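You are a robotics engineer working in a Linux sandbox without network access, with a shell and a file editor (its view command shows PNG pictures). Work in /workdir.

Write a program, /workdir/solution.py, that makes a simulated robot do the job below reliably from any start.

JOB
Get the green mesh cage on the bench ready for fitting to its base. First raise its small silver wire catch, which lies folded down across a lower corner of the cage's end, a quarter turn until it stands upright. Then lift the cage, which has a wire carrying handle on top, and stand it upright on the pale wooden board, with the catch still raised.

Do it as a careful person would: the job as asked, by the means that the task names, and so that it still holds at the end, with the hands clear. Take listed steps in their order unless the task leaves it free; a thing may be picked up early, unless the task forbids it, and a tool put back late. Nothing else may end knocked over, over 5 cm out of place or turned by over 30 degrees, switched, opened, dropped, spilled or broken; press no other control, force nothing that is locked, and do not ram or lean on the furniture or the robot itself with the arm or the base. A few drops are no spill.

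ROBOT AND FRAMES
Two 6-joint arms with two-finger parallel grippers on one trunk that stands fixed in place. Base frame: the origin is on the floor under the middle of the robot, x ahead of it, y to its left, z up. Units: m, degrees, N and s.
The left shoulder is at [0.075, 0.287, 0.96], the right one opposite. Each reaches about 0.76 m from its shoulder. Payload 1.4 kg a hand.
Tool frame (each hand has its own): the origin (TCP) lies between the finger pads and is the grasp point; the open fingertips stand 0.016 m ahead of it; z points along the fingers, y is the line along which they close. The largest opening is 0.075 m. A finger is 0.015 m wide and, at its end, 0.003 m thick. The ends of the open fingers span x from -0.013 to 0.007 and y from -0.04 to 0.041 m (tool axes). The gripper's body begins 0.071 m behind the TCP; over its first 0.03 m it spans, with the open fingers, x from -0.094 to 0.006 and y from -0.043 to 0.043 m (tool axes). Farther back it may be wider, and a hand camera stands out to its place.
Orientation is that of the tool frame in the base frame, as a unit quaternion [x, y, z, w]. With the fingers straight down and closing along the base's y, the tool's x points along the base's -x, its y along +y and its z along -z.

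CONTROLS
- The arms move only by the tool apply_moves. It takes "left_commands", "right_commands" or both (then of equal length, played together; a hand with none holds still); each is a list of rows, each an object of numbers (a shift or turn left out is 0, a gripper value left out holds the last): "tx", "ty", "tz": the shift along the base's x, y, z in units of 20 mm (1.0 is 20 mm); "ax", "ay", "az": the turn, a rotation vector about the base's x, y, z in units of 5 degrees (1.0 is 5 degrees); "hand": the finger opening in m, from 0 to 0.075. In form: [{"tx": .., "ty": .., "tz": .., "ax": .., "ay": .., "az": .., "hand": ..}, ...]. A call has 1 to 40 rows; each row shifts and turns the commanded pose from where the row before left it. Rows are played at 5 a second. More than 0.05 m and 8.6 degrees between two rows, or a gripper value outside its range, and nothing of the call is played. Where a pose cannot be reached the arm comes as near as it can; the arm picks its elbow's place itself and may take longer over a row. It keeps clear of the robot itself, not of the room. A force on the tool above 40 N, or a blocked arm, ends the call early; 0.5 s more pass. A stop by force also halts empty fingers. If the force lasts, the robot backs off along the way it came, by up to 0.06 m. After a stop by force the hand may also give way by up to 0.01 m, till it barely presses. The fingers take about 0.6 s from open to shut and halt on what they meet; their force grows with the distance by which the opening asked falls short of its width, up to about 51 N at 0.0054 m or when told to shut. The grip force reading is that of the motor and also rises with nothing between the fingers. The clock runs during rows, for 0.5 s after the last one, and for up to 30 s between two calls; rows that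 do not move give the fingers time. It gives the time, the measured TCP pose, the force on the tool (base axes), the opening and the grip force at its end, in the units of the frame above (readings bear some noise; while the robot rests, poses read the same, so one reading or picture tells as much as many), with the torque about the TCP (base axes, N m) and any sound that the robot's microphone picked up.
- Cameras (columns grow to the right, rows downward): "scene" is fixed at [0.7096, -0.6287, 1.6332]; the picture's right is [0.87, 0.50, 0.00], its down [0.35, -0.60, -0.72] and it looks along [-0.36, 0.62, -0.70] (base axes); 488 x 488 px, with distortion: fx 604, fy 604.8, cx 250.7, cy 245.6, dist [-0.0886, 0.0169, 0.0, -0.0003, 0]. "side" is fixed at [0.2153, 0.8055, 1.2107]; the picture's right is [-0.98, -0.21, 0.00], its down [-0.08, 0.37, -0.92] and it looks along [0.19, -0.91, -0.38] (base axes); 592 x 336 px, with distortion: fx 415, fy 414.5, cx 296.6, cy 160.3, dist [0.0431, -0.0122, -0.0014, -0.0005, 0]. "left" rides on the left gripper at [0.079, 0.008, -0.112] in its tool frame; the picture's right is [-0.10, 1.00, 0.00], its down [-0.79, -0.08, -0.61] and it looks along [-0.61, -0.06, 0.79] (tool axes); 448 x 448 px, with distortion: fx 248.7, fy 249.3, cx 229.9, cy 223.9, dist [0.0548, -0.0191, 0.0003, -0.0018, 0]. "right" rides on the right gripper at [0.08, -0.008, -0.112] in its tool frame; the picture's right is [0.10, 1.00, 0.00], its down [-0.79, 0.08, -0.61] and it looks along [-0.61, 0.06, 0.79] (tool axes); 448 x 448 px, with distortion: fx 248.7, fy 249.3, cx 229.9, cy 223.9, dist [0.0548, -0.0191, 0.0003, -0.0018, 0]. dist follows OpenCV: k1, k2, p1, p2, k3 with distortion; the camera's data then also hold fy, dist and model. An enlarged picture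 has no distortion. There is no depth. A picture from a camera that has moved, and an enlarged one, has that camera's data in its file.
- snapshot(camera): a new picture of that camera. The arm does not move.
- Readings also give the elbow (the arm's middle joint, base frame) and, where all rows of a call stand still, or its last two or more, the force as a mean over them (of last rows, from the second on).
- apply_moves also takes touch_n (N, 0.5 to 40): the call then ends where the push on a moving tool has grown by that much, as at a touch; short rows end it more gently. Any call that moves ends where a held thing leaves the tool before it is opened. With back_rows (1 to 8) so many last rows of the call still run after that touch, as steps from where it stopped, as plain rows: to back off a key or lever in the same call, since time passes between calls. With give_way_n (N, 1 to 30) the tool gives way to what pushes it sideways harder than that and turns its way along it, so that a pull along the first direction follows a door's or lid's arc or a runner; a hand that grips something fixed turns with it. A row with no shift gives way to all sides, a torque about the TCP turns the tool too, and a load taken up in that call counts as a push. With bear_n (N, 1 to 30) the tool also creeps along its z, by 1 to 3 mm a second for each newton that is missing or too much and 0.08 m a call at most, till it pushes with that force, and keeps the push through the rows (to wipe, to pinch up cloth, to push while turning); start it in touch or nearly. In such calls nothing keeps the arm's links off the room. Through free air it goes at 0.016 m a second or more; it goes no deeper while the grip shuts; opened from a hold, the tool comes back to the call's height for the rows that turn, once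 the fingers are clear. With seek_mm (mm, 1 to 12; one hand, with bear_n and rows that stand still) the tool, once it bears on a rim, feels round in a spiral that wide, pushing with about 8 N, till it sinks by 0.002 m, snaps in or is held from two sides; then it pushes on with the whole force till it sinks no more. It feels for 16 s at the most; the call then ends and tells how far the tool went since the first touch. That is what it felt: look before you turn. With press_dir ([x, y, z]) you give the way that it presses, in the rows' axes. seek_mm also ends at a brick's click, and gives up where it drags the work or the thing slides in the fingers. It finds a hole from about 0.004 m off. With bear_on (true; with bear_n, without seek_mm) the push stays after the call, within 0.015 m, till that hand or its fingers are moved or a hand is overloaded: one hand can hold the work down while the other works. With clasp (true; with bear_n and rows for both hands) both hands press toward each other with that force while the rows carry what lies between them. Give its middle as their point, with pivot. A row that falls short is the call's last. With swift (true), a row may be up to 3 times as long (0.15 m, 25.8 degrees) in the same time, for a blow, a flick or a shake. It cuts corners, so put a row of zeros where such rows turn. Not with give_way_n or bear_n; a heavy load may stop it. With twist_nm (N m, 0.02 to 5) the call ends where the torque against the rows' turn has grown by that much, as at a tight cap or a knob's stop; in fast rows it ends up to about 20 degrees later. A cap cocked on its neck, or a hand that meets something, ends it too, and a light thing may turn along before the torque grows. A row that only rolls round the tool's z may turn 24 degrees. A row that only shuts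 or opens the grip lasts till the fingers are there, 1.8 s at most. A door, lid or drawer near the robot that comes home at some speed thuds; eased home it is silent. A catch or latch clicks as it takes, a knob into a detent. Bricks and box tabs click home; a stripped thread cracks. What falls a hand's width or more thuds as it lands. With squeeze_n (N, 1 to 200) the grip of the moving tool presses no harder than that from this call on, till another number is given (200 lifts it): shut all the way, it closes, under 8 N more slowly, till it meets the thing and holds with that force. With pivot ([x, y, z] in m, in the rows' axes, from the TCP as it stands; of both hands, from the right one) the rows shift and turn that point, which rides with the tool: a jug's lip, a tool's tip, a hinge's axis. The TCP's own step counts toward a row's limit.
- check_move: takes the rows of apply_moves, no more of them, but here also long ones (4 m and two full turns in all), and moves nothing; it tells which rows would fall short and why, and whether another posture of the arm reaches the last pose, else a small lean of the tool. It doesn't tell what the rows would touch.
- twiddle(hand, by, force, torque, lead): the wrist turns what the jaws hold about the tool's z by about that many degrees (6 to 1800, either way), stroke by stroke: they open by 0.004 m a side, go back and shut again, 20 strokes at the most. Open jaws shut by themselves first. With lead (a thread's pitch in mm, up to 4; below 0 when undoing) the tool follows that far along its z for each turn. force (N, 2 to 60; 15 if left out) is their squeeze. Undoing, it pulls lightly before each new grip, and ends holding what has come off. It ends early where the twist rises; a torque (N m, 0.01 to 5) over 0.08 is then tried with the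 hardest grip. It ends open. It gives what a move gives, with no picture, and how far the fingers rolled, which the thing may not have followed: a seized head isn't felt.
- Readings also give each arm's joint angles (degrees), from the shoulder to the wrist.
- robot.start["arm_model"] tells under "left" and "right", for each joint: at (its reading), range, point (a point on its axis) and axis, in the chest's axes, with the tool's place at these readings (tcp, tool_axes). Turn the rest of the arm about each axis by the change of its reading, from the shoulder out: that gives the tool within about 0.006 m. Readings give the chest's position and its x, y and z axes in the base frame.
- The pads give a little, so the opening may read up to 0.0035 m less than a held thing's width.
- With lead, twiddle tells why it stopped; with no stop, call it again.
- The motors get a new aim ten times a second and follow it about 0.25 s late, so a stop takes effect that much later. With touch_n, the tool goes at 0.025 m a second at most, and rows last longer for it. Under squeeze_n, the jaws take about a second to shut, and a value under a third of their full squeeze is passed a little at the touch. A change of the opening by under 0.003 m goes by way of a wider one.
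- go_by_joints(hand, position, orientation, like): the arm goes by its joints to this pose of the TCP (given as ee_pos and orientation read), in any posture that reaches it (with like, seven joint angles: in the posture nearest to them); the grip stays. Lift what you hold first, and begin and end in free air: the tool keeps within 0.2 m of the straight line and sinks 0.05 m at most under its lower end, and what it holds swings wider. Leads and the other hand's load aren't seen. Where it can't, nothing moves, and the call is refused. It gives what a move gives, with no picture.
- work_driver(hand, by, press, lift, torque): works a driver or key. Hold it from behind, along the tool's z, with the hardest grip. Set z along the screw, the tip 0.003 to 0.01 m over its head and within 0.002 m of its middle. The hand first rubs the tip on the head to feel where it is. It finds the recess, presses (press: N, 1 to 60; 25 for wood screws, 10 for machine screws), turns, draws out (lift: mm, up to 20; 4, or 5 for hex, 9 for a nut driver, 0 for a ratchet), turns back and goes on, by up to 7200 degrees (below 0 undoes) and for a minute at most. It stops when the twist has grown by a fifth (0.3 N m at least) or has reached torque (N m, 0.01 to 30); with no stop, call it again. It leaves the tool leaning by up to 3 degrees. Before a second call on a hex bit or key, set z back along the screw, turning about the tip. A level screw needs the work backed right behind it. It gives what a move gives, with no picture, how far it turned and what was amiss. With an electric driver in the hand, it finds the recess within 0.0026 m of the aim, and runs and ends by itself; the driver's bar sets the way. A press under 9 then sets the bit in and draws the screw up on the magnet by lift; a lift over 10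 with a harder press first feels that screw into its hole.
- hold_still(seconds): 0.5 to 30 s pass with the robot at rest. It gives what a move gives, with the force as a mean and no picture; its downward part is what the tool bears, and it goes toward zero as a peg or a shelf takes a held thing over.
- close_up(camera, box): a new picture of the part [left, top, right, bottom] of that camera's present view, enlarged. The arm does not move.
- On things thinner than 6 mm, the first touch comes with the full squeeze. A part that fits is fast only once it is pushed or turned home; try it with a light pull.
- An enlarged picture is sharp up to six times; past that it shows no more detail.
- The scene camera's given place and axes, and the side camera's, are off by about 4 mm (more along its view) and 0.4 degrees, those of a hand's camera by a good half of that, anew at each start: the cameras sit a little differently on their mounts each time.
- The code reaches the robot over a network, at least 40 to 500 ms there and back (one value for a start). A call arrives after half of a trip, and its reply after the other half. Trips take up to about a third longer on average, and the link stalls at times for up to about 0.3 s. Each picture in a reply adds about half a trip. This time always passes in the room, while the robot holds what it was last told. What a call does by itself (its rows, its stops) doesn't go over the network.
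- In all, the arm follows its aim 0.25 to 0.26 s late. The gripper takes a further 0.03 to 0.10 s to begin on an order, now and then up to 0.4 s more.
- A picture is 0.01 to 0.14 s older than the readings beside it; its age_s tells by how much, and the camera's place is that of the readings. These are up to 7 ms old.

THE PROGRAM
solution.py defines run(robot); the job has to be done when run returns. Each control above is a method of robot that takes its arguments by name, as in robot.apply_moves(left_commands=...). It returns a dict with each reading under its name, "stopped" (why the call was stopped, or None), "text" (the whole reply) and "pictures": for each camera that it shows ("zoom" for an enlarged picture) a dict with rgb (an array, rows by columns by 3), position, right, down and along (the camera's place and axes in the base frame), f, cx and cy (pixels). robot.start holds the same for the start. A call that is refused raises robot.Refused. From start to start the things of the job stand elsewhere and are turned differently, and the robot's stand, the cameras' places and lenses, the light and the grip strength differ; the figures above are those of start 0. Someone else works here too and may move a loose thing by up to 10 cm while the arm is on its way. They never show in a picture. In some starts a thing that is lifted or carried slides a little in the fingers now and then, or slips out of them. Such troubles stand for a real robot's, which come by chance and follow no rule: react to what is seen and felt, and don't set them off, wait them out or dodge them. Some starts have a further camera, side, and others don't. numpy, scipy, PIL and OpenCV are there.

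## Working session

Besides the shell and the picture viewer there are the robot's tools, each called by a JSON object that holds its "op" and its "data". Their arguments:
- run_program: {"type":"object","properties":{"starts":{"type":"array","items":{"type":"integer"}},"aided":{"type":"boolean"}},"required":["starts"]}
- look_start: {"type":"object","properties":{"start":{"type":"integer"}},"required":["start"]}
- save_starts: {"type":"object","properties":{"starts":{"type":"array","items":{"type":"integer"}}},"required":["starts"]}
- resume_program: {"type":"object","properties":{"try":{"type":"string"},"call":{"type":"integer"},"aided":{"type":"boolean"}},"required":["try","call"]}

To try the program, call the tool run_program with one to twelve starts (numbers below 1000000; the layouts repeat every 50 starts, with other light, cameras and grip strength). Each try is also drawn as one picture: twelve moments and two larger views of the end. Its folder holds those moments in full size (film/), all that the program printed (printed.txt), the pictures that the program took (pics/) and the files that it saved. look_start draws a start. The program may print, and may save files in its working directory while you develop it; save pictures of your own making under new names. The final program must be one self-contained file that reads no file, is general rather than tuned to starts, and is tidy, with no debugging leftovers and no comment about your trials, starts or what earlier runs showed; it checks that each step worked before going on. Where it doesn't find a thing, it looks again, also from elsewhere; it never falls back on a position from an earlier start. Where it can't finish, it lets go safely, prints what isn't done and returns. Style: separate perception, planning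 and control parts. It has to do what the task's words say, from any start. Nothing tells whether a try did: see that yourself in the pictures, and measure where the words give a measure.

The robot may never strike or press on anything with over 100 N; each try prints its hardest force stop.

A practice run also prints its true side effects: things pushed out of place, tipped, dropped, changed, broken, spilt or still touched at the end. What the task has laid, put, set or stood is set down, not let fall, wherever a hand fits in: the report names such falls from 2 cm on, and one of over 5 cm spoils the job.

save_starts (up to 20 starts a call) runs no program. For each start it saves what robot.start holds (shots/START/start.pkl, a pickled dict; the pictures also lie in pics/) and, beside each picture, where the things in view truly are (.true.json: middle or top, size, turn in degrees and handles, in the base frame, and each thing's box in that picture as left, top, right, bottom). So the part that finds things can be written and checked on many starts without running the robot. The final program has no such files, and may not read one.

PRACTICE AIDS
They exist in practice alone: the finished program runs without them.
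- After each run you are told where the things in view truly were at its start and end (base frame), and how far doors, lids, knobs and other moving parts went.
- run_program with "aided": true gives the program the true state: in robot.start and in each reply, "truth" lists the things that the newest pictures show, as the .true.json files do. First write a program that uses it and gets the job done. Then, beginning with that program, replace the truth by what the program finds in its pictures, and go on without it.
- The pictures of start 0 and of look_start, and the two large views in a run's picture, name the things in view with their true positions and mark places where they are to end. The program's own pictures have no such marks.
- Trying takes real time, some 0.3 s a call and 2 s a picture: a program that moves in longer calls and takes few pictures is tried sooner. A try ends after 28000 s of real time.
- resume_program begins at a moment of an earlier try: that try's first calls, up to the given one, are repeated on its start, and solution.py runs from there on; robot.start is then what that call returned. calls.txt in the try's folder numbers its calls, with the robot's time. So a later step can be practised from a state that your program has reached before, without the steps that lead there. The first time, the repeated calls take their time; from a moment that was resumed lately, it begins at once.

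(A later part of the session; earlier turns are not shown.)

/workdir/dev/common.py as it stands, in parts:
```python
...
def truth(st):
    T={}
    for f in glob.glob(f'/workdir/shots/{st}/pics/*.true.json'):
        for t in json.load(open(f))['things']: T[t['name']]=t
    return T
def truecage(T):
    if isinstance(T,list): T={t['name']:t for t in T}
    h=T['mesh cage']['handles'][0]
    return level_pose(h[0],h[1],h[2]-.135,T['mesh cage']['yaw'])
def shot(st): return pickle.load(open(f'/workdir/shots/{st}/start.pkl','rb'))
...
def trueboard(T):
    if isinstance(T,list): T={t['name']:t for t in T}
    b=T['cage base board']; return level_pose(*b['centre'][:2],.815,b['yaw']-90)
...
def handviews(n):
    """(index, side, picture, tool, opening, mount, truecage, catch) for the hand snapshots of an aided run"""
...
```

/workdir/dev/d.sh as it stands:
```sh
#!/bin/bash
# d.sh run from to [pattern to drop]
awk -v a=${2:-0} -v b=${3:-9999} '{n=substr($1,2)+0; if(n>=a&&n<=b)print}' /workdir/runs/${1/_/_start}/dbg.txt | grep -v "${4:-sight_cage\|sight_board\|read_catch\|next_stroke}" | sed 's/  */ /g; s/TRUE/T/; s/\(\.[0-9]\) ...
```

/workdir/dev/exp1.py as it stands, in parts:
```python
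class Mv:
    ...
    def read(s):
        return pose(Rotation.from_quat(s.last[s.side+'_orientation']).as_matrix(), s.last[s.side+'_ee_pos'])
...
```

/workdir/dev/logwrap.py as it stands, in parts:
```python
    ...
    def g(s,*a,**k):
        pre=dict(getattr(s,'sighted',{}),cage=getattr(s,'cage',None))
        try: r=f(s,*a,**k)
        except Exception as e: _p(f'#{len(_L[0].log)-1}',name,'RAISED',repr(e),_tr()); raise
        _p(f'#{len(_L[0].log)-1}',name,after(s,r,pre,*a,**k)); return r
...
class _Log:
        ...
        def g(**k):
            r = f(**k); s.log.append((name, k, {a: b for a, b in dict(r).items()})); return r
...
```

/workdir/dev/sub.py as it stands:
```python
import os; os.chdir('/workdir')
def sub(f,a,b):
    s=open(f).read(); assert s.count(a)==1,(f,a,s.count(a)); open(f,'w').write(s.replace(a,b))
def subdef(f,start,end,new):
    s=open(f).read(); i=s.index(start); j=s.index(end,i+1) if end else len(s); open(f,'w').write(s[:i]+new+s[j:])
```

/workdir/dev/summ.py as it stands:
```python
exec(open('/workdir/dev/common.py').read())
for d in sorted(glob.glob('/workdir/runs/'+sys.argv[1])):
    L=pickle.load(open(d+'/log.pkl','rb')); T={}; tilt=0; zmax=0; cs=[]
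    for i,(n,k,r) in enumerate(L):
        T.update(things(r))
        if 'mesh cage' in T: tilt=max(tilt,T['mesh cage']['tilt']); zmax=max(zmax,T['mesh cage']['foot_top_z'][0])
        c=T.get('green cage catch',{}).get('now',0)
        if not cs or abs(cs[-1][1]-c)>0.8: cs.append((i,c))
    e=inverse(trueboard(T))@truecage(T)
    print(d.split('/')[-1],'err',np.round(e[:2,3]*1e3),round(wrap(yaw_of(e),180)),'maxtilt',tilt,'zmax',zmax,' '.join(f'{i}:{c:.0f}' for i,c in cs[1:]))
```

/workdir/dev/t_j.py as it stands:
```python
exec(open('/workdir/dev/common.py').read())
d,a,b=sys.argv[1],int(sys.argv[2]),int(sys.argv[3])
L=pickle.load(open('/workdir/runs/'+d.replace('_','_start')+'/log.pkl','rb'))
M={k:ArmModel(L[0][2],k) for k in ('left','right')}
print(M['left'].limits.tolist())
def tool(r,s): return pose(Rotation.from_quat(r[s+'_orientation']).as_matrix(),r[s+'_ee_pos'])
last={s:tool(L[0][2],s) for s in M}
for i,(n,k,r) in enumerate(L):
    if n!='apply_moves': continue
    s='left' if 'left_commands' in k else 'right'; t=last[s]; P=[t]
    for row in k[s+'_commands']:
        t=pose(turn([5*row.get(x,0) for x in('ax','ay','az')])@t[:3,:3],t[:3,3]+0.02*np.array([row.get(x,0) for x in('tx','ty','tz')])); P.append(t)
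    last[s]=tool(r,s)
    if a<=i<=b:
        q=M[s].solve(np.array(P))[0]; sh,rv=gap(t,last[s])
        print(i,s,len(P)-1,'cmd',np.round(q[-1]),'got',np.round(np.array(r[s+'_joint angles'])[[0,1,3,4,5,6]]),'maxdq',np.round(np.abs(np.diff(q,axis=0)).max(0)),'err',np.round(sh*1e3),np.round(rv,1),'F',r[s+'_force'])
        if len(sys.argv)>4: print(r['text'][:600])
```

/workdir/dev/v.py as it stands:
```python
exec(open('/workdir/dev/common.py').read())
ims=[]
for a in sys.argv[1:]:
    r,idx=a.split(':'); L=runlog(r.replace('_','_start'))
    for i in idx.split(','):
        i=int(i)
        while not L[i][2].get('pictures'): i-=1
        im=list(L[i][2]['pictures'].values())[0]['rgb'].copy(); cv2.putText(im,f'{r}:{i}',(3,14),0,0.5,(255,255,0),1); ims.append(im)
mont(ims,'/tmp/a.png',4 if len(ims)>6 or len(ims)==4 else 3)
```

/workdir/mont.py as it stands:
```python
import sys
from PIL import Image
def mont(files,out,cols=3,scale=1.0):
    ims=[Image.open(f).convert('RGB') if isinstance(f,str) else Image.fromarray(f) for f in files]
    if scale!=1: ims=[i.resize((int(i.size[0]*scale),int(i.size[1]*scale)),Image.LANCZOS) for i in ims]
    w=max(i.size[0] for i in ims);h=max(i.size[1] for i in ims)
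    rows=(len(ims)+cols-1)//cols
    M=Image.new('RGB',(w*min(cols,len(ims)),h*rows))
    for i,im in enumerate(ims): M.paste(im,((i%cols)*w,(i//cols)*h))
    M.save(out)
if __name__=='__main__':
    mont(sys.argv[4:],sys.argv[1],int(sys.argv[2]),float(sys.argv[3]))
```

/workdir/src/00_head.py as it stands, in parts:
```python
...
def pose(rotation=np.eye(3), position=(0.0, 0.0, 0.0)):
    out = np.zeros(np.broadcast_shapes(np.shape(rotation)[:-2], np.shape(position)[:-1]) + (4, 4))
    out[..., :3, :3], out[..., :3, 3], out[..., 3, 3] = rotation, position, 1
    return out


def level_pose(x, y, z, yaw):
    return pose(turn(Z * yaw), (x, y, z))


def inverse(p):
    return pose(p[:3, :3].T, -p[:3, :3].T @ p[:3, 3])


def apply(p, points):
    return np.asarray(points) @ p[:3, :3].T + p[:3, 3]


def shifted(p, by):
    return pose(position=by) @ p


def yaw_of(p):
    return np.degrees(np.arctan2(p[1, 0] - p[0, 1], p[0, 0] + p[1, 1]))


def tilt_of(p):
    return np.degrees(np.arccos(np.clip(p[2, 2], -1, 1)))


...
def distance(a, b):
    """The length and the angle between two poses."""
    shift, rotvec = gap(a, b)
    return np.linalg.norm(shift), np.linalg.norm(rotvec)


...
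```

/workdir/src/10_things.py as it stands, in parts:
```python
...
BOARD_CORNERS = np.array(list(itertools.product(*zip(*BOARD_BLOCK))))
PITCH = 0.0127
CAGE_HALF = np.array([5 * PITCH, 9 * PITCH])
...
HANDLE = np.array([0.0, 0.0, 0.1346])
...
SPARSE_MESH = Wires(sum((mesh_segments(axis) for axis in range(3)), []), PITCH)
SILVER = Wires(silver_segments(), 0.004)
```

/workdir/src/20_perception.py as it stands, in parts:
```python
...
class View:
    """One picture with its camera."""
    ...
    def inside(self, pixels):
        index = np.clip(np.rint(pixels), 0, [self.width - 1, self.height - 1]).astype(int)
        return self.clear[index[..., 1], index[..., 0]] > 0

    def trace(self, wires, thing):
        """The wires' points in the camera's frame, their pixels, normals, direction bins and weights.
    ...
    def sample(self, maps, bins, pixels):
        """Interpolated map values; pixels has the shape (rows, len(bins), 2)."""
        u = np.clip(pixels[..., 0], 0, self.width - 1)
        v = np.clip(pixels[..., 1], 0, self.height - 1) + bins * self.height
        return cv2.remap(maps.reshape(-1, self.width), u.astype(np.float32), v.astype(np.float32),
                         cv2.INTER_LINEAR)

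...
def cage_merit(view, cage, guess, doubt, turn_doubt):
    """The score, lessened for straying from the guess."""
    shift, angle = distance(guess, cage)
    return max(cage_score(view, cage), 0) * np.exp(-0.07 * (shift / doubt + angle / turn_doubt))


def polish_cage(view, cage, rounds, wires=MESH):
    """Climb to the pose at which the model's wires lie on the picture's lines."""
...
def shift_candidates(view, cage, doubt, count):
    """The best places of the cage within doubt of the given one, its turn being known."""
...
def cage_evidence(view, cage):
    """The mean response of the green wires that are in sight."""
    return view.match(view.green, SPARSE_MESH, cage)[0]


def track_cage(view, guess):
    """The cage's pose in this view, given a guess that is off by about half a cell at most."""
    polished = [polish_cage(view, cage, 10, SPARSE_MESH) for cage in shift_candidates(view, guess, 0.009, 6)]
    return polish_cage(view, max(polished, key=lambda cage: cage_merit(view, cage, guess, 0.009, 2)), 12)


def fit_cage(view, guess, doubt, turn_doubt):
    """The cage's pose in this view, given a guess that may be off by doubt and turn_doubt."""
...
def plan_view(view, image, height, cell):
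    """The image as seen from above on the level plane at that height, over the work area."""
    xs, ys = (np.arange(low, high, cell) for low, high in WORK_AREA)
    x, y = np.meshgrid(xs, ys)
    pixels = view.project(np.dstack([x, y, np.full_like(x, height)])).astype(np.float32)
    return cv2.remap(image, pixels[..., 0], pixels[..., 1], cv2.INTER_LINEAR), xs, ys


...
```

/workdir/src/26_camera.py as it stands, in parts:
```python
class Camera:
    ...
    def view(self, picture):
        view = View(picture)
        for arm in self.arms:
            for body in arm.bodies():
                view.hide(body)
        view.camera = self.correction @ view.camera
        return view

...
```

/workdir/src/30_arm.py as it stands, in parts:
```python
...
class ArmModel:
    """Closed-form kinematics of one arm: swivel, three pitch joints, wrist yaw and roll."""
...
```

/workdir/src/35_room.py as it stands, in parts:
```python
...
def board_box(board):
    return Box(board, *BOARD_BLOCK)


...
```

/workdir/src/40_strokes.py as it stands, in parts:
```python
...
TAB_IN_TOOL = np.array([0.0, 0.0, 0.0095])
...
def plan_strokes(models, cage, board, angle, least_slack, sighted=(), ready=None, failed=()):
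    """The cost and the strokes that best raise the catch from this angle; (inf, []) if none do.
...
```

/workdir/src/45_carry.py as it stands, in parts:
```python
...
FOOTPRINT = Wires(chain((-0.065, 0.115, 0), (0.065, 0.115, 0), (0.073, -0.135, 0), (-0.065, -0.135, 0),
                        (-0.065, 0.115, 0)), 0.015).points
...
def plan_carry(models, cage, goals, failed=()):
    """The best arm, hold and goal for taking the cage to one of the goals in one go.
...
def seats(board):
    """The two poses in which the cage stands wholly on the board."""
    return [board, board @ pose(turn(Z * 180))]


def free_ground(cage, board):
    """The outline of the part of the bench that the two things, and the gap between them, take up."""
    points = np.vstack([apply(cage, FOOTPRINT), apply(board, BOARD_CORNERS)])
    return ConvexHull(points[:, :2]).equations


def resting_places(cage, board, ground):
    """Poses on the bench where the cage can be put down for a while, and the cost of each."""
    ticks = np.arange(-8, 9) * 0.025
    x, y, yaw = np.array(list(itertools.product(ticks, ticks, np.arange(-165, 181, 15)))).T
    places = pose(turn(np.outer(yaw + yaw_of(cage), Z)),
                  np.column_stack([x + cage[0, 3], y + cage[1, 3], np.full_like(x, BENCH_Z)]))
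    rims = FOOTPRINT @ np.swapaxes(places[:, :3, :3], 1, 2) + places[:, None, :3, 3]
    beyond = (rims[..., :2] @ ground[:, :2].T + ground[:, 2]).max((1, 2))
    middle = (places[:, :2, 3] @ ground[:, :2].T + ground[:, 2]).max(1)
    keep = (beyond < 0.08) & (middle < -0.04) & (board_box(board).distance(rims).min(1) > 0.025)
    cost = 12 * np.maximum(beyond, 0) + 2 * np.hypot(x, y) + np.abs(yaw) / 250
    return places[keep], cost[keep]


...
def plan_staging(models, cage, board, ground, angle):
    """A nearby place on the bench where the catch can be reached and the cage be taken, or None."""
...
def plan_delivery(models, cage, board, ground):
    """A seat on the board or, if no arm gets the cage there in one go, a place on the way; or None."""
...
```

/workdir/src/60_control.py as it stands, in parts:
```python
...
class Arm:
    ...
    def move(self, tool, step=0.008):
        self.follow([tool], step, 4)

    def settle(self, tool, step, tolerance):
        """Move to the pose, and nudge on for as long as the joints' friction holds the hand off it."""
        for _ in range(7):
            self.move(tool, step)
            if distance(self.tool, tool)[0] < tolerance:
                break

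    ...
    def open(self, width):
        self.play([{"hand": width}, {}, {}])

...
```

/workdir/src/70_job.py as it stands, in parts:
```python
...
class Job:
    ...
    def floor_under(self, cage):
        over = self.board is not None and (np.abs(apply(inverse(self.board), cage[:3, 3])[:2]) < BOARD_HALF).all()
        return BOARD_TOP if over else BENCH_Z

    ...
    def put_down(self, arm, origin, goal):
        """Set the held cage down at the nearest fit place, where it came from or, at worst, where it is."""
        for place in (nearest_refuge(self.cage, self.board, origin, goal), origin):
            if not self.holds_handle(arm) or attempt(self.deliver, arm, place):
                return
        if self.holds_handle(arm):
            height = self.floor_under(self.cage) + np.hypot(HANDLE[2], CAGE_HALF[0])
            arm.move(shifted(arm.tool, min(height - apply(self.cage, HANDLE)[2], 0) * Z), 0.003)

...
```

```bash
cd /workdir; python dev/summ.py '019*'; dev/d.sh 019_107 10 70 | grep -v " g "; echo; dev/d.sh 019_112 0 110 | grep -v " g "; echo;  dev/d.sh 019_114 0 300 | grep -v " g [lr] e0... d[0-5] "
```

```text
019_start101 err [-2. -2.] 0 maxtilt 3 zmax 0.836 30:24 53:23 55:56 57:90
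019_start102 err [0. 1.] 0 maxtilt 3 zmax 0.834 75:30 92:62 94:90
019_start107 err [221. -45.] -4 maxtilt 1 zmax 0.807 
019_start110 err [1. 1.] 0 maxtilt 3 zmax 0.835 90:37 109:65 111:90
019_start111 err [-1.  1.] 1 maxtilt 2 zmax 0.836 76:32 78:67 101:90
019_start112 err [-2.  0.] 0 maxtilt 13 zmax 0.845 97:19 99:40 119:66 121:90
019_start113 err [-2. -1.] 1 maxtilt 2 zmax 0.836 32:34 66:29 68:58 70:90
019_start114 err [-0. -1.] 0 maxtilt 12 zmax 0.842 116:24 118:50 120:52 139:49 141:69 143:90
019_start115 err [-1. -1.] 0 maxtilt 3 zmax 0.836 90:24 92:50 108:49 110:70 112:90
019_start116 err [ 1. -1.] 1 maxtilt 4 zmax 0.84 30:25 32:51 47:49 49:69 51:90
019_start118 err [ 0. -3.] -1 maxtilt 3 zmax 0.84 79:21 81:45 112:46 114:68 116:90
019_start119 err [-4. -2.] 0 maxtilt 2 zmax 0.833 91:24 93:51 113:70 115:90
#10 survey cage(510,-101,800.0 y93.0 t0.0) board(519,121,815.0 y97.2 t0.0) angle 0.0 T [0.512, -0.096] z0.8 y93.0 t0 c-0.0
#14 poise right z[-0. -0.67 -0.74] x[ 0. 0.74 -0.67]
#34 tote RAISED Setback('the cage has slid in the fingers') T [0.504, -0.1] z0.8 y93.0 t0 c-0.0
#36 watch_board (519,121,815.0 y97.2 t0.0)
#39 tote goal(503,-105,813.0 y92.9 t0.0) got(499,-106,806.3 y92.9 t0.9) o0.0027 sl47 T [0.502, -0.1] z0.804 y93.0 t1 c-0.0
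#42 tote goal(503,-105,807.0 y92.9 t0.0) got(501,-105,808.1 y92.9 t0.5) o0.0027 sl46 T [0.504, -0.1] z0.807 y93.0 t1 c-0.0
#45 tote goal(501,-105,798.0 y92.9 t0.0) got(503,-104,803.2 y92.9 t0.4) o0.0027 sl50 T [0.504, -0.1] z0.802 y93.0 t0 c-0.0
#48 tote goal(501,-105,798.0 y92.9 t0.0) got(503,-104,800.5 y92.8 t0.2) o0.0027 sl51 T [0.504, -0.1] z0.8 y92.0 t0 c-0.0
#50 carry RAISED Setback('the cage has slid in the fingers') T [0.504, -0.1] z0.8 y93.0 t0 c-0.0
#59 survey cage(503,-104,799.7 y92.9 t0.0) board(519,121,815.0 y97.2 t0.0) angle 0.0 T [0.504, -0.1] z0.8 y93.0 t0 c-0.0
#67 survey cage(503,-104,799.7 y92.8 t0.0) board(519,121,815.0 y97.2 t0.0) angle 0.0 T [0.504, -0.1] z0.8 y93.0 t0 c-0.0

#10 survey cage(537,-91,800.0 y27.4 t0.0) board(480,137,815.0 y90.2 t0.0) angle 0.0 T [0.536, -0.087] z0.8 y27.0 t0 c-0.0
#16 poise RAISED Setback('the cage is not where it was') T [0.481, -0.089] z0.8 y34.0 t0 c-0.0
#18 carry RAISED Setback('the cage is not where it was') T [0.481, -0.089] z0.8 y34.0 t0 c-0.0
#27 survey cage(482,-93,799.9 y34.6 t0.0) board(480,137,815.0 y90.2 t0.0) angle 0.0 T [0.481, -0.089] z0.8 y34.0 t0 c-0.0
#30 poise right z[ 0.23 0.47 -0.85] x[ 0.12 -0.88 -0.45]
#47 tote goal(482,-93,836.0 y34.3 t0.0) got(458,-73,832.3 y37.7 t13.3) o0.0032 sl11 T [0.481, -0.089] z0.802 y38.0 t13 c-0.0
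#50 tote goal(458,-73,836.0 y37.7 t0.0) got(457,-78,828.2 y37.9 t1.4) o0.0032 sl17 T [0.459, -0.072] z0.825 y38.0 t1 c-0.0
#53 tote goal(482,-82,831.0 y14.6 t0.0) got(478,-84,834.5 y14.8 t0.9) o0.0032 sl31 T [0.476, -0.078] z0.832 y15.0 t1 c-0.0
#56 tote goal(507,-85,831.0 y-8.7 t0.0) got(511,-85,833.7 y-8.8 t0.9) o0.0032 sl21 T [0.508, -0.08] z0.832 y-9.0 t1 c-0.0
#59 tote goal(532,-89,831.0 y-32.1 t0.0) got(532,-85,832.8 y-31.5 t1.1) o0.0032 sl5 T [0.531, -0.084] z0.829 y-32.0 t1 c-0.0
#59 tote RAISED Setback('the right arm cannot take the cage there') T [0.531, -0.084] z0.829 y-32.0 t1 c-0.0
#61 watch_board (480,137,815.0 y90.2 t0.0)
#64 tote goal(532,-85,813.0 y-31.5 t0.0) got(531,-87,809.6 y-32.0 t0.4) o0.0032 sl7 T [0.532, -0.084] z0.808 y-32.0 t0 c-0.0
#67 tote goal(532,-85,807.0 y-31.5 t0.0) got(532,-85,805.7 y-31.6 t0.4) o0.0032 sl8 T [0.532, -0.081] z0.805 y-32.0 t0 c-0.0
#70 tote goal(532,-85,798.0 y-31.6 t0.0) got(533,-84,800.7 y-31.5 t0.1) o0.0032 sl11 T [0.532, -0.081] z0.8 y-32.0 t0 c-0.0
#72 carry RAISED Setback('the right arm cannot take the cage there') T [0.532, -0.081] z0.8 y-32.0 t0 c-0.0
#80 survey cage(533,-85,799.4 y-31.5 t0.1) board(480,137,815.0 y90.2 t0.0) angle 0.0 T [0.532, -0.081] z0.8 y-32.0 t0 c-0.0
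#83 poise right z[ 0. 0.77 -0.64] x[ 0. -0.64 -0.77]
#96 feel_catch -0.5
#98 feel_catch 19.2
#100 feel_catch 40.9
#105 poise right z[ 0.3 0.9 -0.32] x[ 0.61 -0.44 -0.66]
cpu 162.3

#10 survey cage(437,-144,800.0 y-105.8 t0.0) board(542,155,815.0 y94.3 t0.0) angle 0.0 T [0.434, -0.143] z0.8 y-106.0 t0 c-0.0
#14 g l e0.44 d14 r3.2 tip[ 3.1 -96.4 187.3] o0.0239 sl49 T [0.434, -0.143] z0.8 y-106.0 t0 c-0.0
#14 poise left z[ 0. 0.83 -0.56] x[ 0. -0.56 -0.83]
#35 tote goal(437,-142,836.0 y-105.8 t0.0) got(432,-136,822.5 y-106.2 t2.0) o0.0028 sl26 T [0.432, -0.14] z0.818 y-106.0 t2 c-0.0
#38 tote goal(432,-136,836.0 y-106.2 t0.0) got(433,-138,843.1 y-106.2 t0.8) o0.0028 sl28 T [0.43, -0.136] z0.842 y-106.0 t1 c-0.0
#41 tote goal(443,-124,831.0 y-131.1 t0.0) got(441,-122,832.0 y-130.7 t0.6) o0.0028 sl45 T [0.437, -0.123] z0.832 y-130.0 t1 c-0.0
#44 tote goal(452,-109,831.0 y-156.0 t0.0) got(457,-108,841.9 y-155.5 t1.9) o0.0028 sl43 T [0.451, -0.105] z0.838 y-155.0 t2 c-0.0
#47 tote goal(462,-94,831.0 y179.2 t0.0) got(468,-94,833.1 y179.6 t1.4) o0.0028 sl19 T [0.462, -0.094] z0.831 y180.0 t1 c-0.0
#49 watch_board (542,155,815.0 y94.3 t0.0)
#52 tote goal(462,-94,813.0 y179.2 t0.0) got(467,-94,817.5 y178.9 t0.8) o0.0028 sl21 T [0.462, -0.093] z0.817 y179.0 t1 c-0.0
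#55 tote goal(462,-94,807.0 y179.2 t0.0) got(461,-92,803.1 y179.0 t0.5) o0.0028 sl23 T [0.459, -0.092] z0.802 y179.0 t1 c-0.0
#57 g l e0.34 d13 r0.7 tip[ -0.1 -5. 122.6] o0.0028 sl26 T [0.459, -0.093] z0.8 y180.0 t0 c-0.0
#58 tote RAISED Setback('the cage has slid in the fingers') T [0.459, -0.093] z0.8 y180.0 t0 c-0.0
#60 watch_board (542,155,815.0 y94.3 t0.0)
#63 tote goal(463,-94,813.0 y179.1 t0.0) got(459,-91,801.3 y179.1 t0.8) o0.0028 sl24 T [0.457, -0.092] z0.8 y179.0 t1 c-0.0
#66 tote goal(463,-94,807.0 y179.1 t0.0) got(459,-93,808.2 y179.0 t0.8) o0.0028 sl23 T [0.458, -0.093] z0.807 y179.0 t1 c-0.0
#69 tote goal(463,-94,807.0 y179.1 t0.0) got(465,-96,809.5 y179.1 t0.4) o0.0028 sl23 T [0.461, -0.095] z0.809 y179.0 t0 c-0.0
#72 tote goal(465,-96,798.0 y179.1 t0.0) got(464,-96,801.6 y179.1 t0.6) o0.0028 sl25 T [0.46, -0.094] z0.801 y179.0 t1 c-0.0
#74 carry RAISED Setback('the cage has slid in the fingers') T [0.461, -0.095] z0.8 y179.0 t0 c-0.0
#83 survey cage(464,-96,799.5 y178.9 t0.1) board(541,155,815.0 y94.5 t0.0) angle 0.0 T [0.461, -0.095] z0.8 y179.0 t0 c-0.0
#86 g NONE T [0.55, -0.09] z0.8 y-164.0 t0 c-0.0
#86 poise RAISED Setback("the left hand's camera does not see the cage where it should be") T [0.55, -0.09] z0.8 y-164.0 t0 c-0.0
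#96 survey cage(555,-92,799.4 y-163.5 t0.0) board(541,155,815.0 y94.5 t0.0) angle 0.0 T [0.552, -0.09] z0.8 y-163.0 t0 c-0.0
#99 g l e0.41 d12 r5.8 tip[ 68.5 -168.9 139.8] o0.0198 sl51 T [0.552, -0.09] z0.8 y-163.0 t0 c-0.0
#99 poise left z[ 0. 0.77 -0.64] x[ 0. -0.64 -0.77]
#115 feel_catch 0.0
#117 feel_catch 24.1
#119 feel_catch 50.6
#124 g l e0.38 d14 r2.0 tip[ 11.3 -158.2 144.1] o0.0201 sl19 T [0.543, -0.091] z0.8 y-163.0 t0 c51.8
#124 poise left z[ 0.35 0.84 -0.42] x[ 0.53 -0.54 -0.65]
#140 feel_catch 48.6
#142 feel_catch 67.8
#144 g l e0.38 d6 r1.9 tip[ 68. -133.7 54.6] o0.0071 sl54 T [0.537, -0.096] z0.8 y-163.0 t2 c90.0
#144 feel_catch 88.0
#149 poise left z[ 0.02 0.84 -0.54] x[ 0.03 -0.54 -0.84]
#159 survey cage(540,-96,799.2 y-163.8 t0.1) board(542,155,815.0 y94.5 t0.0) angle 88.0 T [0.537, -0.095] z0.8 y-163.0 t0 c90.0
#162 g l e0.38 d15 r5.3 tip[ 22.6 -111.2 200.7] o0.0239 sl62 T [0.537, -0.095] z0.8 y-163.0 t0 c90.0
#165 poise left z[-0.37 0.67 -0.64] x[-0.33 -0.74 -0.58]
#195 tote goal(541,-96,836.0 y-163.6 t0.0) got(535,-92,820.0 y-163.5 t1.8) o0.0031 sl12 T [0.535, -0.093] z0.816 y-163.0 t2 c90.0
#197 g l e0.45 d19 r14.5 tip[ 2.7 6.1 138.5] o0.0028 sl14 T [0.541, -0.088] z0.799 y-170.0 t12 c90.0
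#198 tote RAISED Setback('the cage has slid in the fingers') T [0.539, -0.087] z0.8 y-170.0 t12 c90.0
#200 watch_board (542,155,815.0 y94.5 t0.0)
#200 tote RAISED Setback('the left arm cannot take the cage there') T [0.539, -0.087] z0.8 y-170.0 t12 c90.0
#200 tote RAISED Setback('the left arm cannot take the cage there') T [0.539, -0.087] z0.8 y-170.0 t12 c90.0
#203 carry RAISED Setback('the cage has slid in the fingers') T [0.541, -0.097] z0.8 y-170.0 t0 c90.0
#212 survey cage(544,-98,799.3 y-170.6 t0.1) board(542,155,815.0 y94.5 t0.0) angle 88.0 T [0.541, -0.097] z0.8 y-170.0 t0 c90.0
#215 g l e0.37 d15 r5.2 tip[ 24.9 -108.6 194.7] o0.0239 sl57 T [0.541, -0.097] z0.8 y-170.0 t0 c90.0
#218 poise left z[-0.37 0.67 -0.64] x[-0.33 -0.74 -0.58]
#241 tote goal(545,-98,836.0 y-170.6 t0.0) got(536,-90,816.0 y-170.6 t2.3) o0.0028 sl11 T [0.537, -0.093] z0.812 y-170.0 t2 c90.0
#244 tote goal(536,-90,836.0 y-170.6 t0.0) got(536,-90,832.4 y-170.7 t0.6) o0.0028 sl14 T [0.534, -0.09] z0.832 y-170.0 t1 c90.0
#247 tote goal(538,-8,831.0 y-142.3 t0.0) got(538,-16,836.2 y-143.2 t0.8) o0.0028 sl32 T [0.535, -0.013] z0.835 y-143.0 t1 c90.0
#250 tote goal(540,74,831.0 y-113.9 t0.0) got(540,72,832.2 y-114.1 t0.8) o0.0028 sl34 T [0.536, 0.075] z0.831 y-114.0 t1 c90.0
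#253 tote goal(542,155,831.0 y-85.5 t0.0) got(544,151,838.3 y-85.2 t1.6) o0.0028 sl22 T [0.54, 0.157] z0.836 y-85.0 t2 c90.0
#255 watch_board (542,155,815.0 y94.5 t0.0)
#258 tote goal(542,155,828.0 y-85.5 t0.0) got(544,158,831.3 y-84.5 t0.5) o0.0028 sl23 T [0.539, 0.16] z0.83 y-84.0 t1 c90.0
#261 tote goal(542,155,822.0 y-85.5 t0.0) got(543,157,821.2 y-85.0 t0.3) o0.0028 sl26 T [0.537, 0.158] z0.82 y-85.0 t0 c90.0
#264 tote goal(543,157,813.0 y-85.0 t0.0) got(543,155,816.5 y-85.1 t0.5) o0.0028 sl26 T [0.538, 0.157] z0.815 y-85.0 t0 c90.0
#266 carry (542,155,815.0 y-85.5 t0.0) T [0.538, 0.157] z0.815 y-85.0 t0 c90.0
#274 survey cage(543,156,815.2 y-85.2 t0.0) board(542,155,815.0 y94.5 t0.0) angle 88.0 T [0.538, 0.157] z0.815 y-85.0 t0 c90.0
cpu 226.8
```

```bash
cd /workdir && dev/d.sh 019_112 28 50; python dev/t_j.py 019_112 40 50; echo; dev/d.sh 019_114 14 72 | grep " g "; python dev/v.py 019_112:44,46,47
```

```text
#30 g r e0.49 d7 r1.8 tip[-26.7 -28.5 186. ] o0.0242 sl6 T [0.481, -0.089] z0.8 y34.0 t0 c-0.0
#30 poise right z[ 0.23 0.47 -0.85] x[ 0.12 -0.88 -0.45]
#33 g r e0.50 d1 r0.1 tip[ -3.7 -2.4 148.4] o0.0242 sl9 T [0.481, -0.089] z0.8 y34.0 t0 c-0.0
#35 g r e0.51 d0 r0.2 tip[ 1.9 -2.1 133.4] o0.0242 sl10 T [0.481, -0.089] z0.8 y34.0 t0 c-0.0
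#41 g r e0.51 d1 r0.2 tip[ 2.7 1.2 120.6] o0.0242 sl10 T [0.481, -0.089] z0.8 y34.0 t0 c-0.0
#43 g r e0.52 d1 r0.2 tip[ 3.7 0.6 120.1] o0.0024 sl11 T [0.481, -0.089] z0.8 y34.0 t0 c-0.0
#46 g r e0.52 d8 r13.6 tip[ 2.3 -1. 126.7] o0.0032 sl11 T [0.481, -0.089] z0.802 y38.0 t13 c-0.0
#47 tote goal(482,-93,836.0 y34.3 t0.0) got(458,-73,832.3 y37.7 t13.3) o0.0032 sl11 T [0.481, -0.089] z0.802 y38.0 t13 c-0.0
#49 g r e0.53 d0 r0.3 tip[ 2.3 -1. 126.7] o0.0032 sl17 T [0.459, -0.072] z0.825 y38.0 t1 c-0.0
#50 tote goal(458,-73,836.0 y37.7 t0.0) got(457,-78,828.2 y37.9 t1.4) o0.0032 sl17 T [0.459, -0.072] z0.825 y38.0 t1 c-0.0
[[-148.0, 173.0], [-88.0, 118.0], [2.0, 175.0], [-88.0, 88.0], [2.0, 178.0], [-118.0, 118.0]]
40 right 3 cmd [  20.   36.   69.   67.   59. -107.] got [  20.   36.   69.   67.   59. -108.] maxdq [0. 0. 0. 0. 0. 0.] err [-1.  0. -1.] [-0.1  0.2  0.2] F [-3.4, -1.7, -2.1]
42 right 3 cmd [  20.   36.   69.   67.   59. -108.] got [  20.   36.   69.   67.   59. -107.] maxdq [0. 0. 0. 0. 0. 0.] err [ 1. -0. -0.] [-0.1 -0.2 -0.2] F [-1.1, -0.7, -0.9]
45 right 7 cmd [  20.   37.   60.   75.   59. -107.] got [  20.   37.   61.   75.   59. -107.] maxdq [0. 0. 2. 2. 0. 0.] err [-2. -1. -1.] [-0.   0.3 -0.2] F [-6.3, -2.1, -2.6]
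48 right 7 cmd [  29.   26.   76.   63.   72. -101.] got [  28.   28.   74.   64.   72. -101.] maxdq [2. 2. 3. 3. 3. 1.] err [ 2. -2. -8.] [-0.7  1.5  0.2] F [5.2, 1.9, -0.5]

#14 g l e0.44 d14 r3.2 tip[ 3.1 -96.4 187.3] o0.0239 sl49 T [0.434, -0.143] z0.8 y-106.0 t0 c-0.0
#16 g l e0.50 d2 r0.4 tip[ 0. -50.3 169.5] o0.0239 sl45 T [0.434, -0.143] z0.8 y-106.0 t0 c-0.0
#18 g l e0.47 d3 r0.2 tip[ 0.2 -3.4 149.9] o0.0239 sl30 T [0.434, -0.143] z0.8 y-106.0 t0 c-0.0
#21 g l e0.42 d1 r0.2 tip[ -0.9 3.1 128.9] o0.0239 sl32 T [0.434, -0.143] z0.8 y-106.0 t0 c-0.0
#29 g l e0.41 d2 r0.2 tip[ -1.5 7.8 122.6] o0.0239 sl32 T [0.434, -0.143] z0.8 y-106.0 t0 c-0.0
#31 g l e0.41 d2 r0.2 tip[ 0. 7.8 122.4] o0.0028 sl31 T [0.434, -0.142] z0.8 y-105.0 t0 c-0.0
#34 g l e0.41 d0 r0.1 tip[ 0. 7.8 122.4] o0.0028 sl26 T [0.432, -0.14] z0.818 y-106.0 t2 c-0.0
#37 g l e0.40 d0 r0.1 tip[ 0.2 7.7 122.4] o0.0028 sl28 T [0.43, -0.136] z0.842 y-106.0 t1 c-0.0
#40 g l e0.40 d0 r0.0 tip[ 0.2 7.7 122.5] o0.0028 sl45 T [0.437, -0.123] z0.832 y-130.0 t1 c-0.0
#43 g l e0.36 d0 r0.1 tip[ 0.2 7.7 122.5] o0.0028 sl43 T [0.45, -0.105] z0.838 y-155.0 t2 c-0.0
#46 g l e0.36 d0 r0.2 tip[ -0.1 7.6 122.6] o0.0028 sl19 T [0.462, -0.094] z0.831 y180.0 t1 c-0.0
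#51 g l e0.37 d0 r0.0 tip[ -0.1 7.6 122.6] o0.0028 sl21 T [0.462, -0.093] z0.817 y179.0 t1 c-0.0
#54 g l e0.38 d0 r0.0 tip[ -0.1 7.7 122.6] o0.0028 sl23 T [0.459, -0.092] z0.802 y179.0 t1 c-0.0
#57 g l e0.34 d13 r0.7 tip[ -0.1 -5. 122.6] o0.0028 sl26 T [0.459, -0.093] z0.8 y180.0 t0 c-0.0
#62 g l e0.32 d0 r0.2 tip[ -0.1 -5. 122.6] o0.0028 sl24 T [0.457, -0.092] z0.8 y180.0 t1 c-0.0
#65 g l e0.32 d0 r0.0 tip[ -0.1 -5. 122.6] o0.0028 sl23 T [0.458, -0.093] z0.807 y179.0 t1 c-0.0
#68 g l e0.32 d0 r0.0 tip[ -0.1 -5. 122.6] o0.0028 sl23 T [0.461, -0.095] z0.809 y179.0 t0 c-0.0
#71 g l e0.32 d0 r0.0 tip[ -0.1 -5. 122.6] o0.0028 sl25 T [0.46, -0.094] z0.801 y179.0 t1 c-0.0
```

View /tmp/a.png

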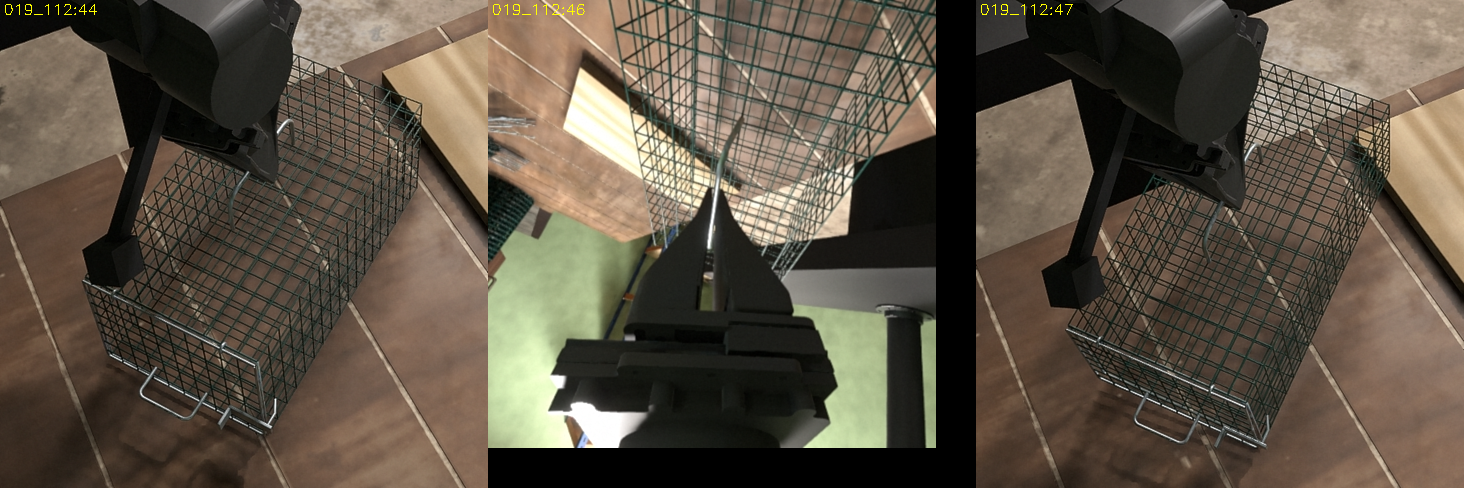

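```bash
cd /workdir && cat > dev/t_slip.py <<'E'
exec(open('/workdir/dev/common.py').read())
H={h[0]:h for h in handviews('019_start114')}
def V(i):
    _,s,p,t,o,m,tc,th=H[i]; return m.view(p,t,o),t,tc
v,t,tc=V(31); c=fit_cage(v,tc,0.03,7); rel=inverse(t)@c; print(apply(inverse(rel),TAB_IN_TOOL))
for b in (31,46,54,57,62,71):
    v,t,tc=V(b); g=t@rel
    out=[]
    for dy in (-1,0,1):
        f=polish_cage(v,g@pose(position=Y*PITCH*dy),10,SPARSE_MESH)
        parts=[]
        for maps, wires, share in ((v.green, SPARSE_MESH, 1), (v.silver, SILVER, 0.4)):
            _, pixels, _, bins, weights = v.trace(wires, f)
            parts.append(share * (v.sample(maps, bins, pixels[None])[0] - 0.08 * v.inside(pixels)) @ weights)
        out.append(f'e{cage_evidence(v,f):.3f} {parts[0]:.0f} {parts[1]:.0f} m{cage_merit(v,f,g,0.009,2):.0f}')
    print(b,out,[np.round((inverse(g)@x)[:3,3]*1e3).tolist() for x in shift_candidates(v,g,0.009,3)])
E
python dev/t_slip.py; python dev/v.py 019_114:31,54,57
```

```text
[0.    0.008 0.122]
31 ['e0.389 3885 -26 m3494', 'e0.415 4301 21 m4320', 'e0.379 3869 21 m3519'] [[-0.0, 1.0, -0.0], [-5.0, 1.0, -0.0], [8.0, 1.0, -0.0]]
46 ['e0.315 2950 13 m2669', 'e0.366 3665 19 m3646', 'e0.324 3146 10 m2832'] [[-0.0, -0.0, 1.0], [-0.0, 9.0, 1.0], [-0.0, -0.0, 8.0]]
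54 ['e0.336 3212 19 m2904', 'e0.386 3924 22 m3900', 'e0.336 3312 10 m2981'] [[-0.0, -0.0, 1.0], [-0.0, 9.0, 1.0], [-0.0, -0.0, 8.0]]
57 ['e0.288 2602 12 m2309', 'e0.351 3465 20 m3387', 'e0.340 3325 29 m2996'] [[-0.0, -1.0, -0.0], [-0.0, 9.0, 1.0], [3.0, 5.0, -4.0]]
62 ['e0.272 2404 14 m2131', 'e0.339 3308 22 m3228', 'e0.325 3125 28 m2810'] [[-0.0, -1.0, -0.0], [-0.0, 9.0, 1.0], [-0.0, -1.0, -9.0]]
71 ['e0.270 2375 13 m2106', 'e0.337 3284 21 m3205', 'e0.324 3110 34 m2800'] [[-0.0, -1.0, -0.0], [-2.0, 4.0, -3.0], [-0.0, 9.0, 1.0]]
```

View /tmp/a.png

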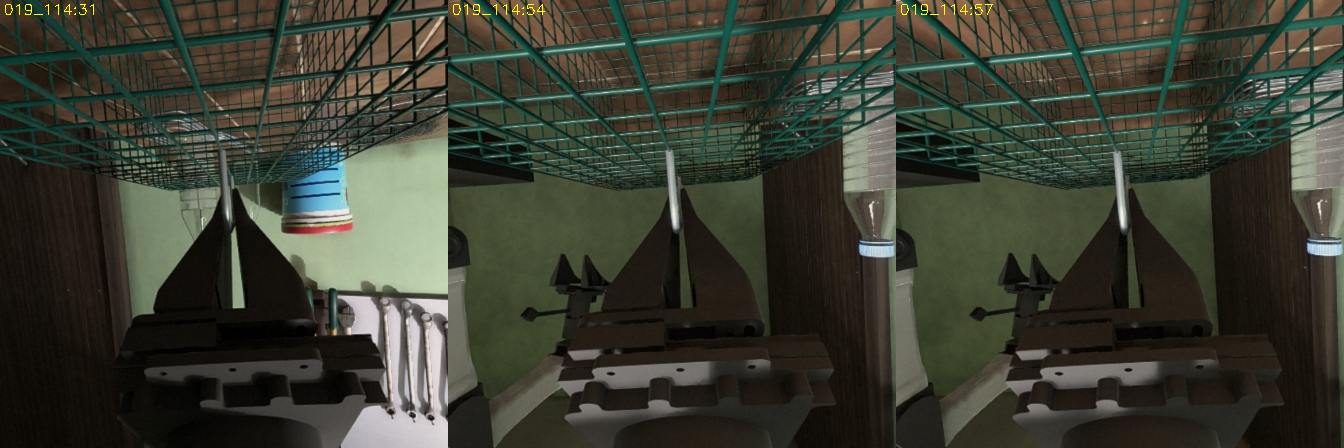

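```bash
cd /workdir && cat > /tmp/e.py <<'E'
exec(open('/workdir/dev/sub.py').read())
sub('src/20_perception.py','''    polished = [polish_cage(view, cage, 10, SPARSE_MESH) for cage in shift_candidates(view, guess, 0.009, 6)]
''','''    starts = [guess] + shift_candidates(view, guess, 0.009, 6)
    polished = [polish_cage(view, cage, 10, SPARSE_MESH) for cage in starts]
''')
sub('src/70_job.py','height = self.floor_under(self.cage) + np.hypot(HANDLE[2], CAGE_HALF[0])\n            arm.move(shifted(arm.tool, min(height - apply(self.cage, HANDLE)[2], 0) * Z), 0.003)',
'''excess = apply(self.cage, HANDLE)[2] - HANDLE[2] - self.floor_under(self.cage)
            arm.settle(shifted(arm.tool, -max(excess - 0.003, 0) * Z), 0.003, 0.008)''')
E
python /tmp/e.py; cat > dev/t_mc.py <<'E'
exec(open('/workdir/dev/common.py').read())
seed,n=int(sys.argv[1]),int(sys.argv[2]); rng=np.random.default_rng(seed)
S=[shot(i) for i in range(20)]; MM=[{k:ArmModel(s,k) for k in ('left','right')} for s in S]; stats=collections.Counter()
def free(c,b): return board_box(b).distance(apply(c,FOOTPRINT)).min()>0.02
for it in range(n):
    M=MM[rng.integers(20)]
    while True:
        c=level_pose(rng.uniform(.37,.56),rng.uniform(-.22,.02),.8,rng.uniform(-180,180)); b=level_pose(rng.uniform(.35,.58),rng.uniform(.09,.33),.815,rng.choice([0,90])+rng.uniform(-30,30))
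        if free(c,b): break
    g=free_ground(c,b)
    if rng.random()<.4:
        while True:
            a=rng.uniform(0,6.3); r=rng.uniform(.04,.1); c2=level_pose(c[0,3]+r*np.cos(a),c[1,3]+r*np.sin(a),.8,yaw_of(c)+rng.uniform(-20,20))
            if free(c2,b) and apply(c2,FOOTPRINT)[:,0].max()<.69 and apply(c2,FOOTPRINT)[:,0].min()>.22: c=c2; break
    out=f'{it} c({c[0,3]:.2f},{c[1,3]:.2f},{yaw_of(c):.0f}) b({b[0,3]:.2f},{b[1,3]:.2f},{yaw_of(b):.0f})'; t=time.time(); hops=[0,0]; low=99; ok=False; bey=0
    def cs(c,goal):
        global low,bey
        p=plan_carry(M,c,[goal]); low=min(low,p.slack); bey=max(bey,(apply(goal,FOOTPRINT)[:,:2]@g[:,:2].T+g[:,2]).max()); return f' -> ({goal[0,3]:.2f},{goal[1,3]:.2f},{yaw_of(goal):.0f}) {p.side[0]} sl{p.slack:.0f} t{180-tilt_of(p.hold):.0f}'
    for k in range(5):
        if plan_strokes(M,c,b,0.0,4.5)[1]: ok=True; break
        goal=plan_staging(M,c,b,g,0.0)
        if goal is None: break
        out+=cs(c,goal); c=goal; hops[0]+=1
    if ok:
        ok=False; out+=' |'
        for k in range(5):
            goal=plan_delivery(M,c,b,g)
            if goal is None: break
            out+=cs(c,goal); c=goal; hops[1]+=1
            if min(distance(c,x)[1]+distance(c,x)[0] for x in seats(b))<1e-3: ok=True; break
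    stats[(ok,*hops)]+=1; stats['low']+=low<7; stats['beyond>8']+=bey>.08
    if not ok or sum(hops)>3 or time.time()-t>25: print(ok,out,f'{time.time()-t:.0f}s',flush=True)
print(stats)
E
(OMP_NUM_THREADS=1 python dev/t_mc.py 1 150 > /tmp/m1.txt &  OMP_NUM_THREADS=1 python dev/t_mc.py 2 150 > /tmp/m2.txt; wait); cat /tmp/m1.txt /tmp/m2.txt
```

```text
False 99 c(0.44,-0.10,63) b(0.53,0.10,-7) 1s
Counter({(True, 1, 1): 94, (True, 0, 1): 55, 'low': np.int64(3), (False, 0, 0): 1, 'beyond>8': np.int64(0)})
False 32 c(0.38,-0.14,88) b(0.36,0.10,9) 0s
Counter({(True, 1, 1): 105, (True, 0, 1): 43, 'low': np.int64(2), (False, 0, 0): 1, (True, 0, 2): 1, 'beyond>8': np.int64(0)})
```

```bash
cd /workdir && cat > /tmp/t.py <<'E'
exec(open('/workdir/dev/common.py').read())
M={k:ArmModel(shot(7),k) for k in ('left','right')}
src=open('/workdir/src/45_carry.py').read()
for rep in ['(beyond < 0.08) & (middle < -0.04)','(beyond < 0.1) & (middle < -0.02)','(beyond < 0.13) & (middle < 0)']:
  exec(src.replace('(beyond < 0.08) & (middle < -0.04)',rep))
  for c,b,c0 in [((.44,-.10,63),(.53,.10,-7),None),((.38,-.14,88),(.36,.10,9),None),((.503,-.104,92.9),(.519,.121,97.2),(.510,-.101,93))]:
    c0=c0 or c
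    c,c0=[level_pose(x[0],x[1],.8,x[2]) for x in (c,c0)]; b=level_pose(b[0],b[1],.815,b[2]); g=free_ground(c0,b); t=time.time()
    P,C=resting_places(c,b,g); p=plan_staging(M,c,b,g,0.0)
    print(len(P),None if p is None else (p[:2,3],yaw_of(p),(apply(p,FOOTPRINT)[:,:2]@g[:,:2].T+g[:,2]).max(),plan_carry(M,c,[p]).slack),time.time()-t)
ims=[]
for st in (0,1,2,7):
    v=View(shot(st)['pictures']['scene']); im,xs,ys=plan_view(v,v.rgb,.8,.002); im=np.ascontiguousarray(im)
    for x in (.2,.3,.62): cv2.line(im,(int((x-.15)/.002),0),(int((x-.15)/.002),600),(255,0,0),1)
    ims.append(im[::-1])
cv2.imwrite('/tmp/a.png',np.hstack(ims)[...,::-1])
E
python /tmp/t.py
```

```text
31 None 0.29830145835876465
67 None 0.3664829730987549
125 (array([ 0.453, -0.129]), np.float64(-177.10000000000002), np.float64(0.07507914350678249), np.float64(16.489346238075257)) 0.7143187522888184
97 (array([ 0.365, -0.1  ]), np.float64(-162.0), np.float64(0.09312063964516523), np.float64(18.541980150954274)) 0.723813533782959
139 (array([ 0.48 , -0.165]), np.float64(-167.0), np.float64(0.08253028030106019), np.float64(15.936978030760017)) 0.9401004314422607
296 (array([ 0.503, -0.129]), np.float64(-177.10000000000002), np.float64(0.07769594131892968), np.float64(17.666301238234986)) 1.5192339420318604
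254 (array([ 0.515, -0.2  ]), np.float64(-162.0), np.float64(0.11229764905056275), np.float64(4.382444276540198)) 2.916240692138672
415 (array([ 0.48 , -0.165]), np.float64(-167.0), np.float64(0.08253028030106019), np.float64(15.936978030760017)) 2.335885763168335
644 (array([ 0.503, -0.129]), np.float64(-177.10000000000002), np.float64(0.07769594131892968), np.float64(17.666301238234986)) 2.398606777191162
```

View /tmp/a.png

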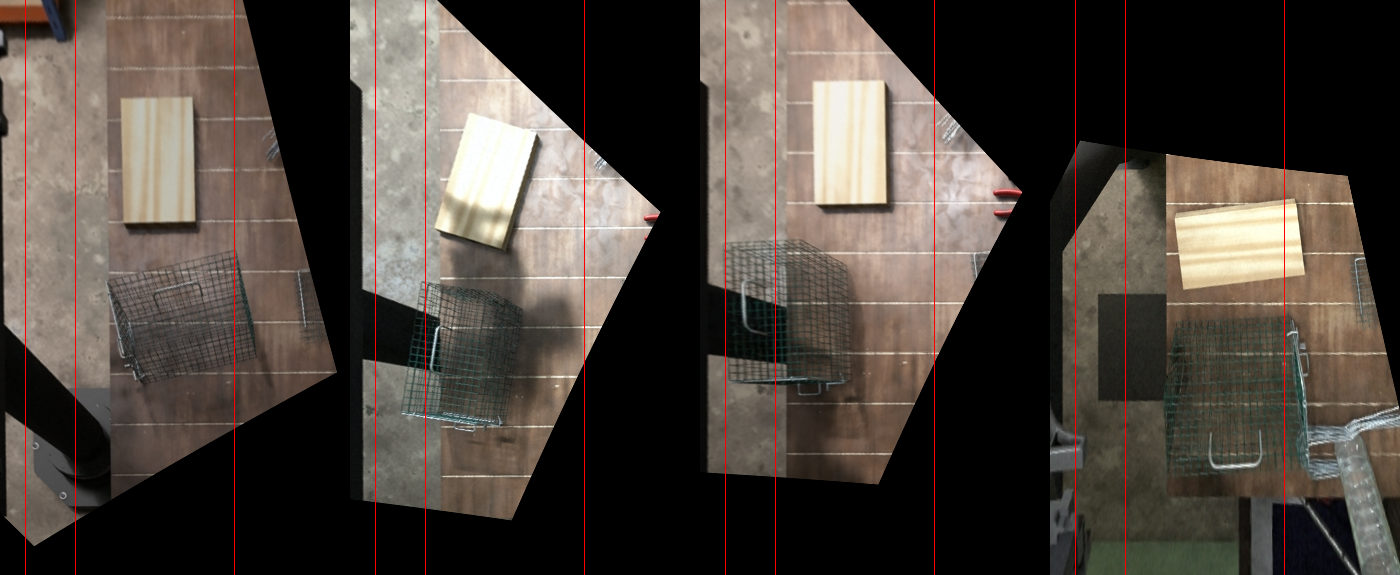

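```bash
cd /workdir && cat > /tmp/t.py <<'E'
exec(open('/workdir/dev/common.py').read())
R={}
for st in range(20):
    T=truth(st); c=truecage(T); b=trueboard(T)
    ref=T.get('water bottle',{}).get('centre')
    print(st,ref,None if ref is None else (c[:2,3]-ref[:2],b[:2,3]-ref[:2],round(apply(c,FOOTPRINT)[:,0].min()-ref[0],3),round(apply(c,FOOTPRINT)[:,0].max()-ref[0],3),round(apply(b,BOARD_CORNERS)[:,0].min()-ref[0],3)))
    if ref:
        for k,t in T.items():
            if 'centre' in t and 'cage' not in k: R[k]=(np.round(np.array(t['centre'])-[*ref[:2],0],3).tolist(),t.get('size'),t.get('yaw'))
for k,v in R.items(): print(k,v)
E
python /tmp/t.py
```

```text
0 None None
1 [0.689, -0.331, 0.899] (array([-0.277,  0.21 ]), array([-0.263,  0.565]), np.float64(-0.361), np.float64(-0.196), np.float64(-0.365))
2 [0.689, -0.281, 0.899] (array([-0.302,  0.235]), array([-0.228,  0.586]), np.float64(-0.373), np.float64(-0.223), np.float64(-0.3))
3 [0.639, -0.331, 0.899] (array([-0.178,  0.22 ]), array([-0.282,  0.514]), np.float64(-0.303), np.float64(-0.032), np.float64(-0.37))
4 None None
5 None None
6 None None
7 None None
8 [0.639, -0.281, 0.899] (array([-0.198,  0.247]), array([-0.276,  0.476]), np.float64(-0.334), np.float64(-0.082), np.float64(-0.356))
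9 [0.689, -0.331, 0.899] (array([-0.158,  0.221]), array([-0.278,  0.486]), np.float64(-0.304), np.float64(-0.032), np.float64(-0.399))
10 [0.689, -0.331, 0.899] (array([-0.308,  0.231]), array([-0.24 ,  0.487]), np.float64(-0.375), np.float64(-0.237), np.float64(-0.314))
11 None None
12 None None
13 None None
14 [0.689, -0.281, 0.899] (array([-0.255,  0.138]), array([-0.152,  0.438]), np.float64(-0.403), np.float64(-0.129), np.float64(-0.278))
15 None None
16 [0.739, -0.331, 0.899] (array([-0.23 ,  0.161]), array([-0.197,  0.432]), np.float64(-0.35), np.float64(-0.126), np.float64(-0.33))
17 None None
18 None None
19 [0.689, -0.331, 0.899] (array([-0.266,  0.153]), array([-0.264,  0.469]), np.float64(-0.402), np.float64(-0.15), np.float64(-0.399))
bottle cap ([0.0, 0.0, 0.995], [0.033, 0.033, 0.013], -70.0)
water bottle ([0.0, 0.0, 0.899], [0.062, 0.062, 0.198], -70.0)
wire frame ([0.036, 0.003, 0.807], [0.122, 0.26, 0.003], -84.0)
```

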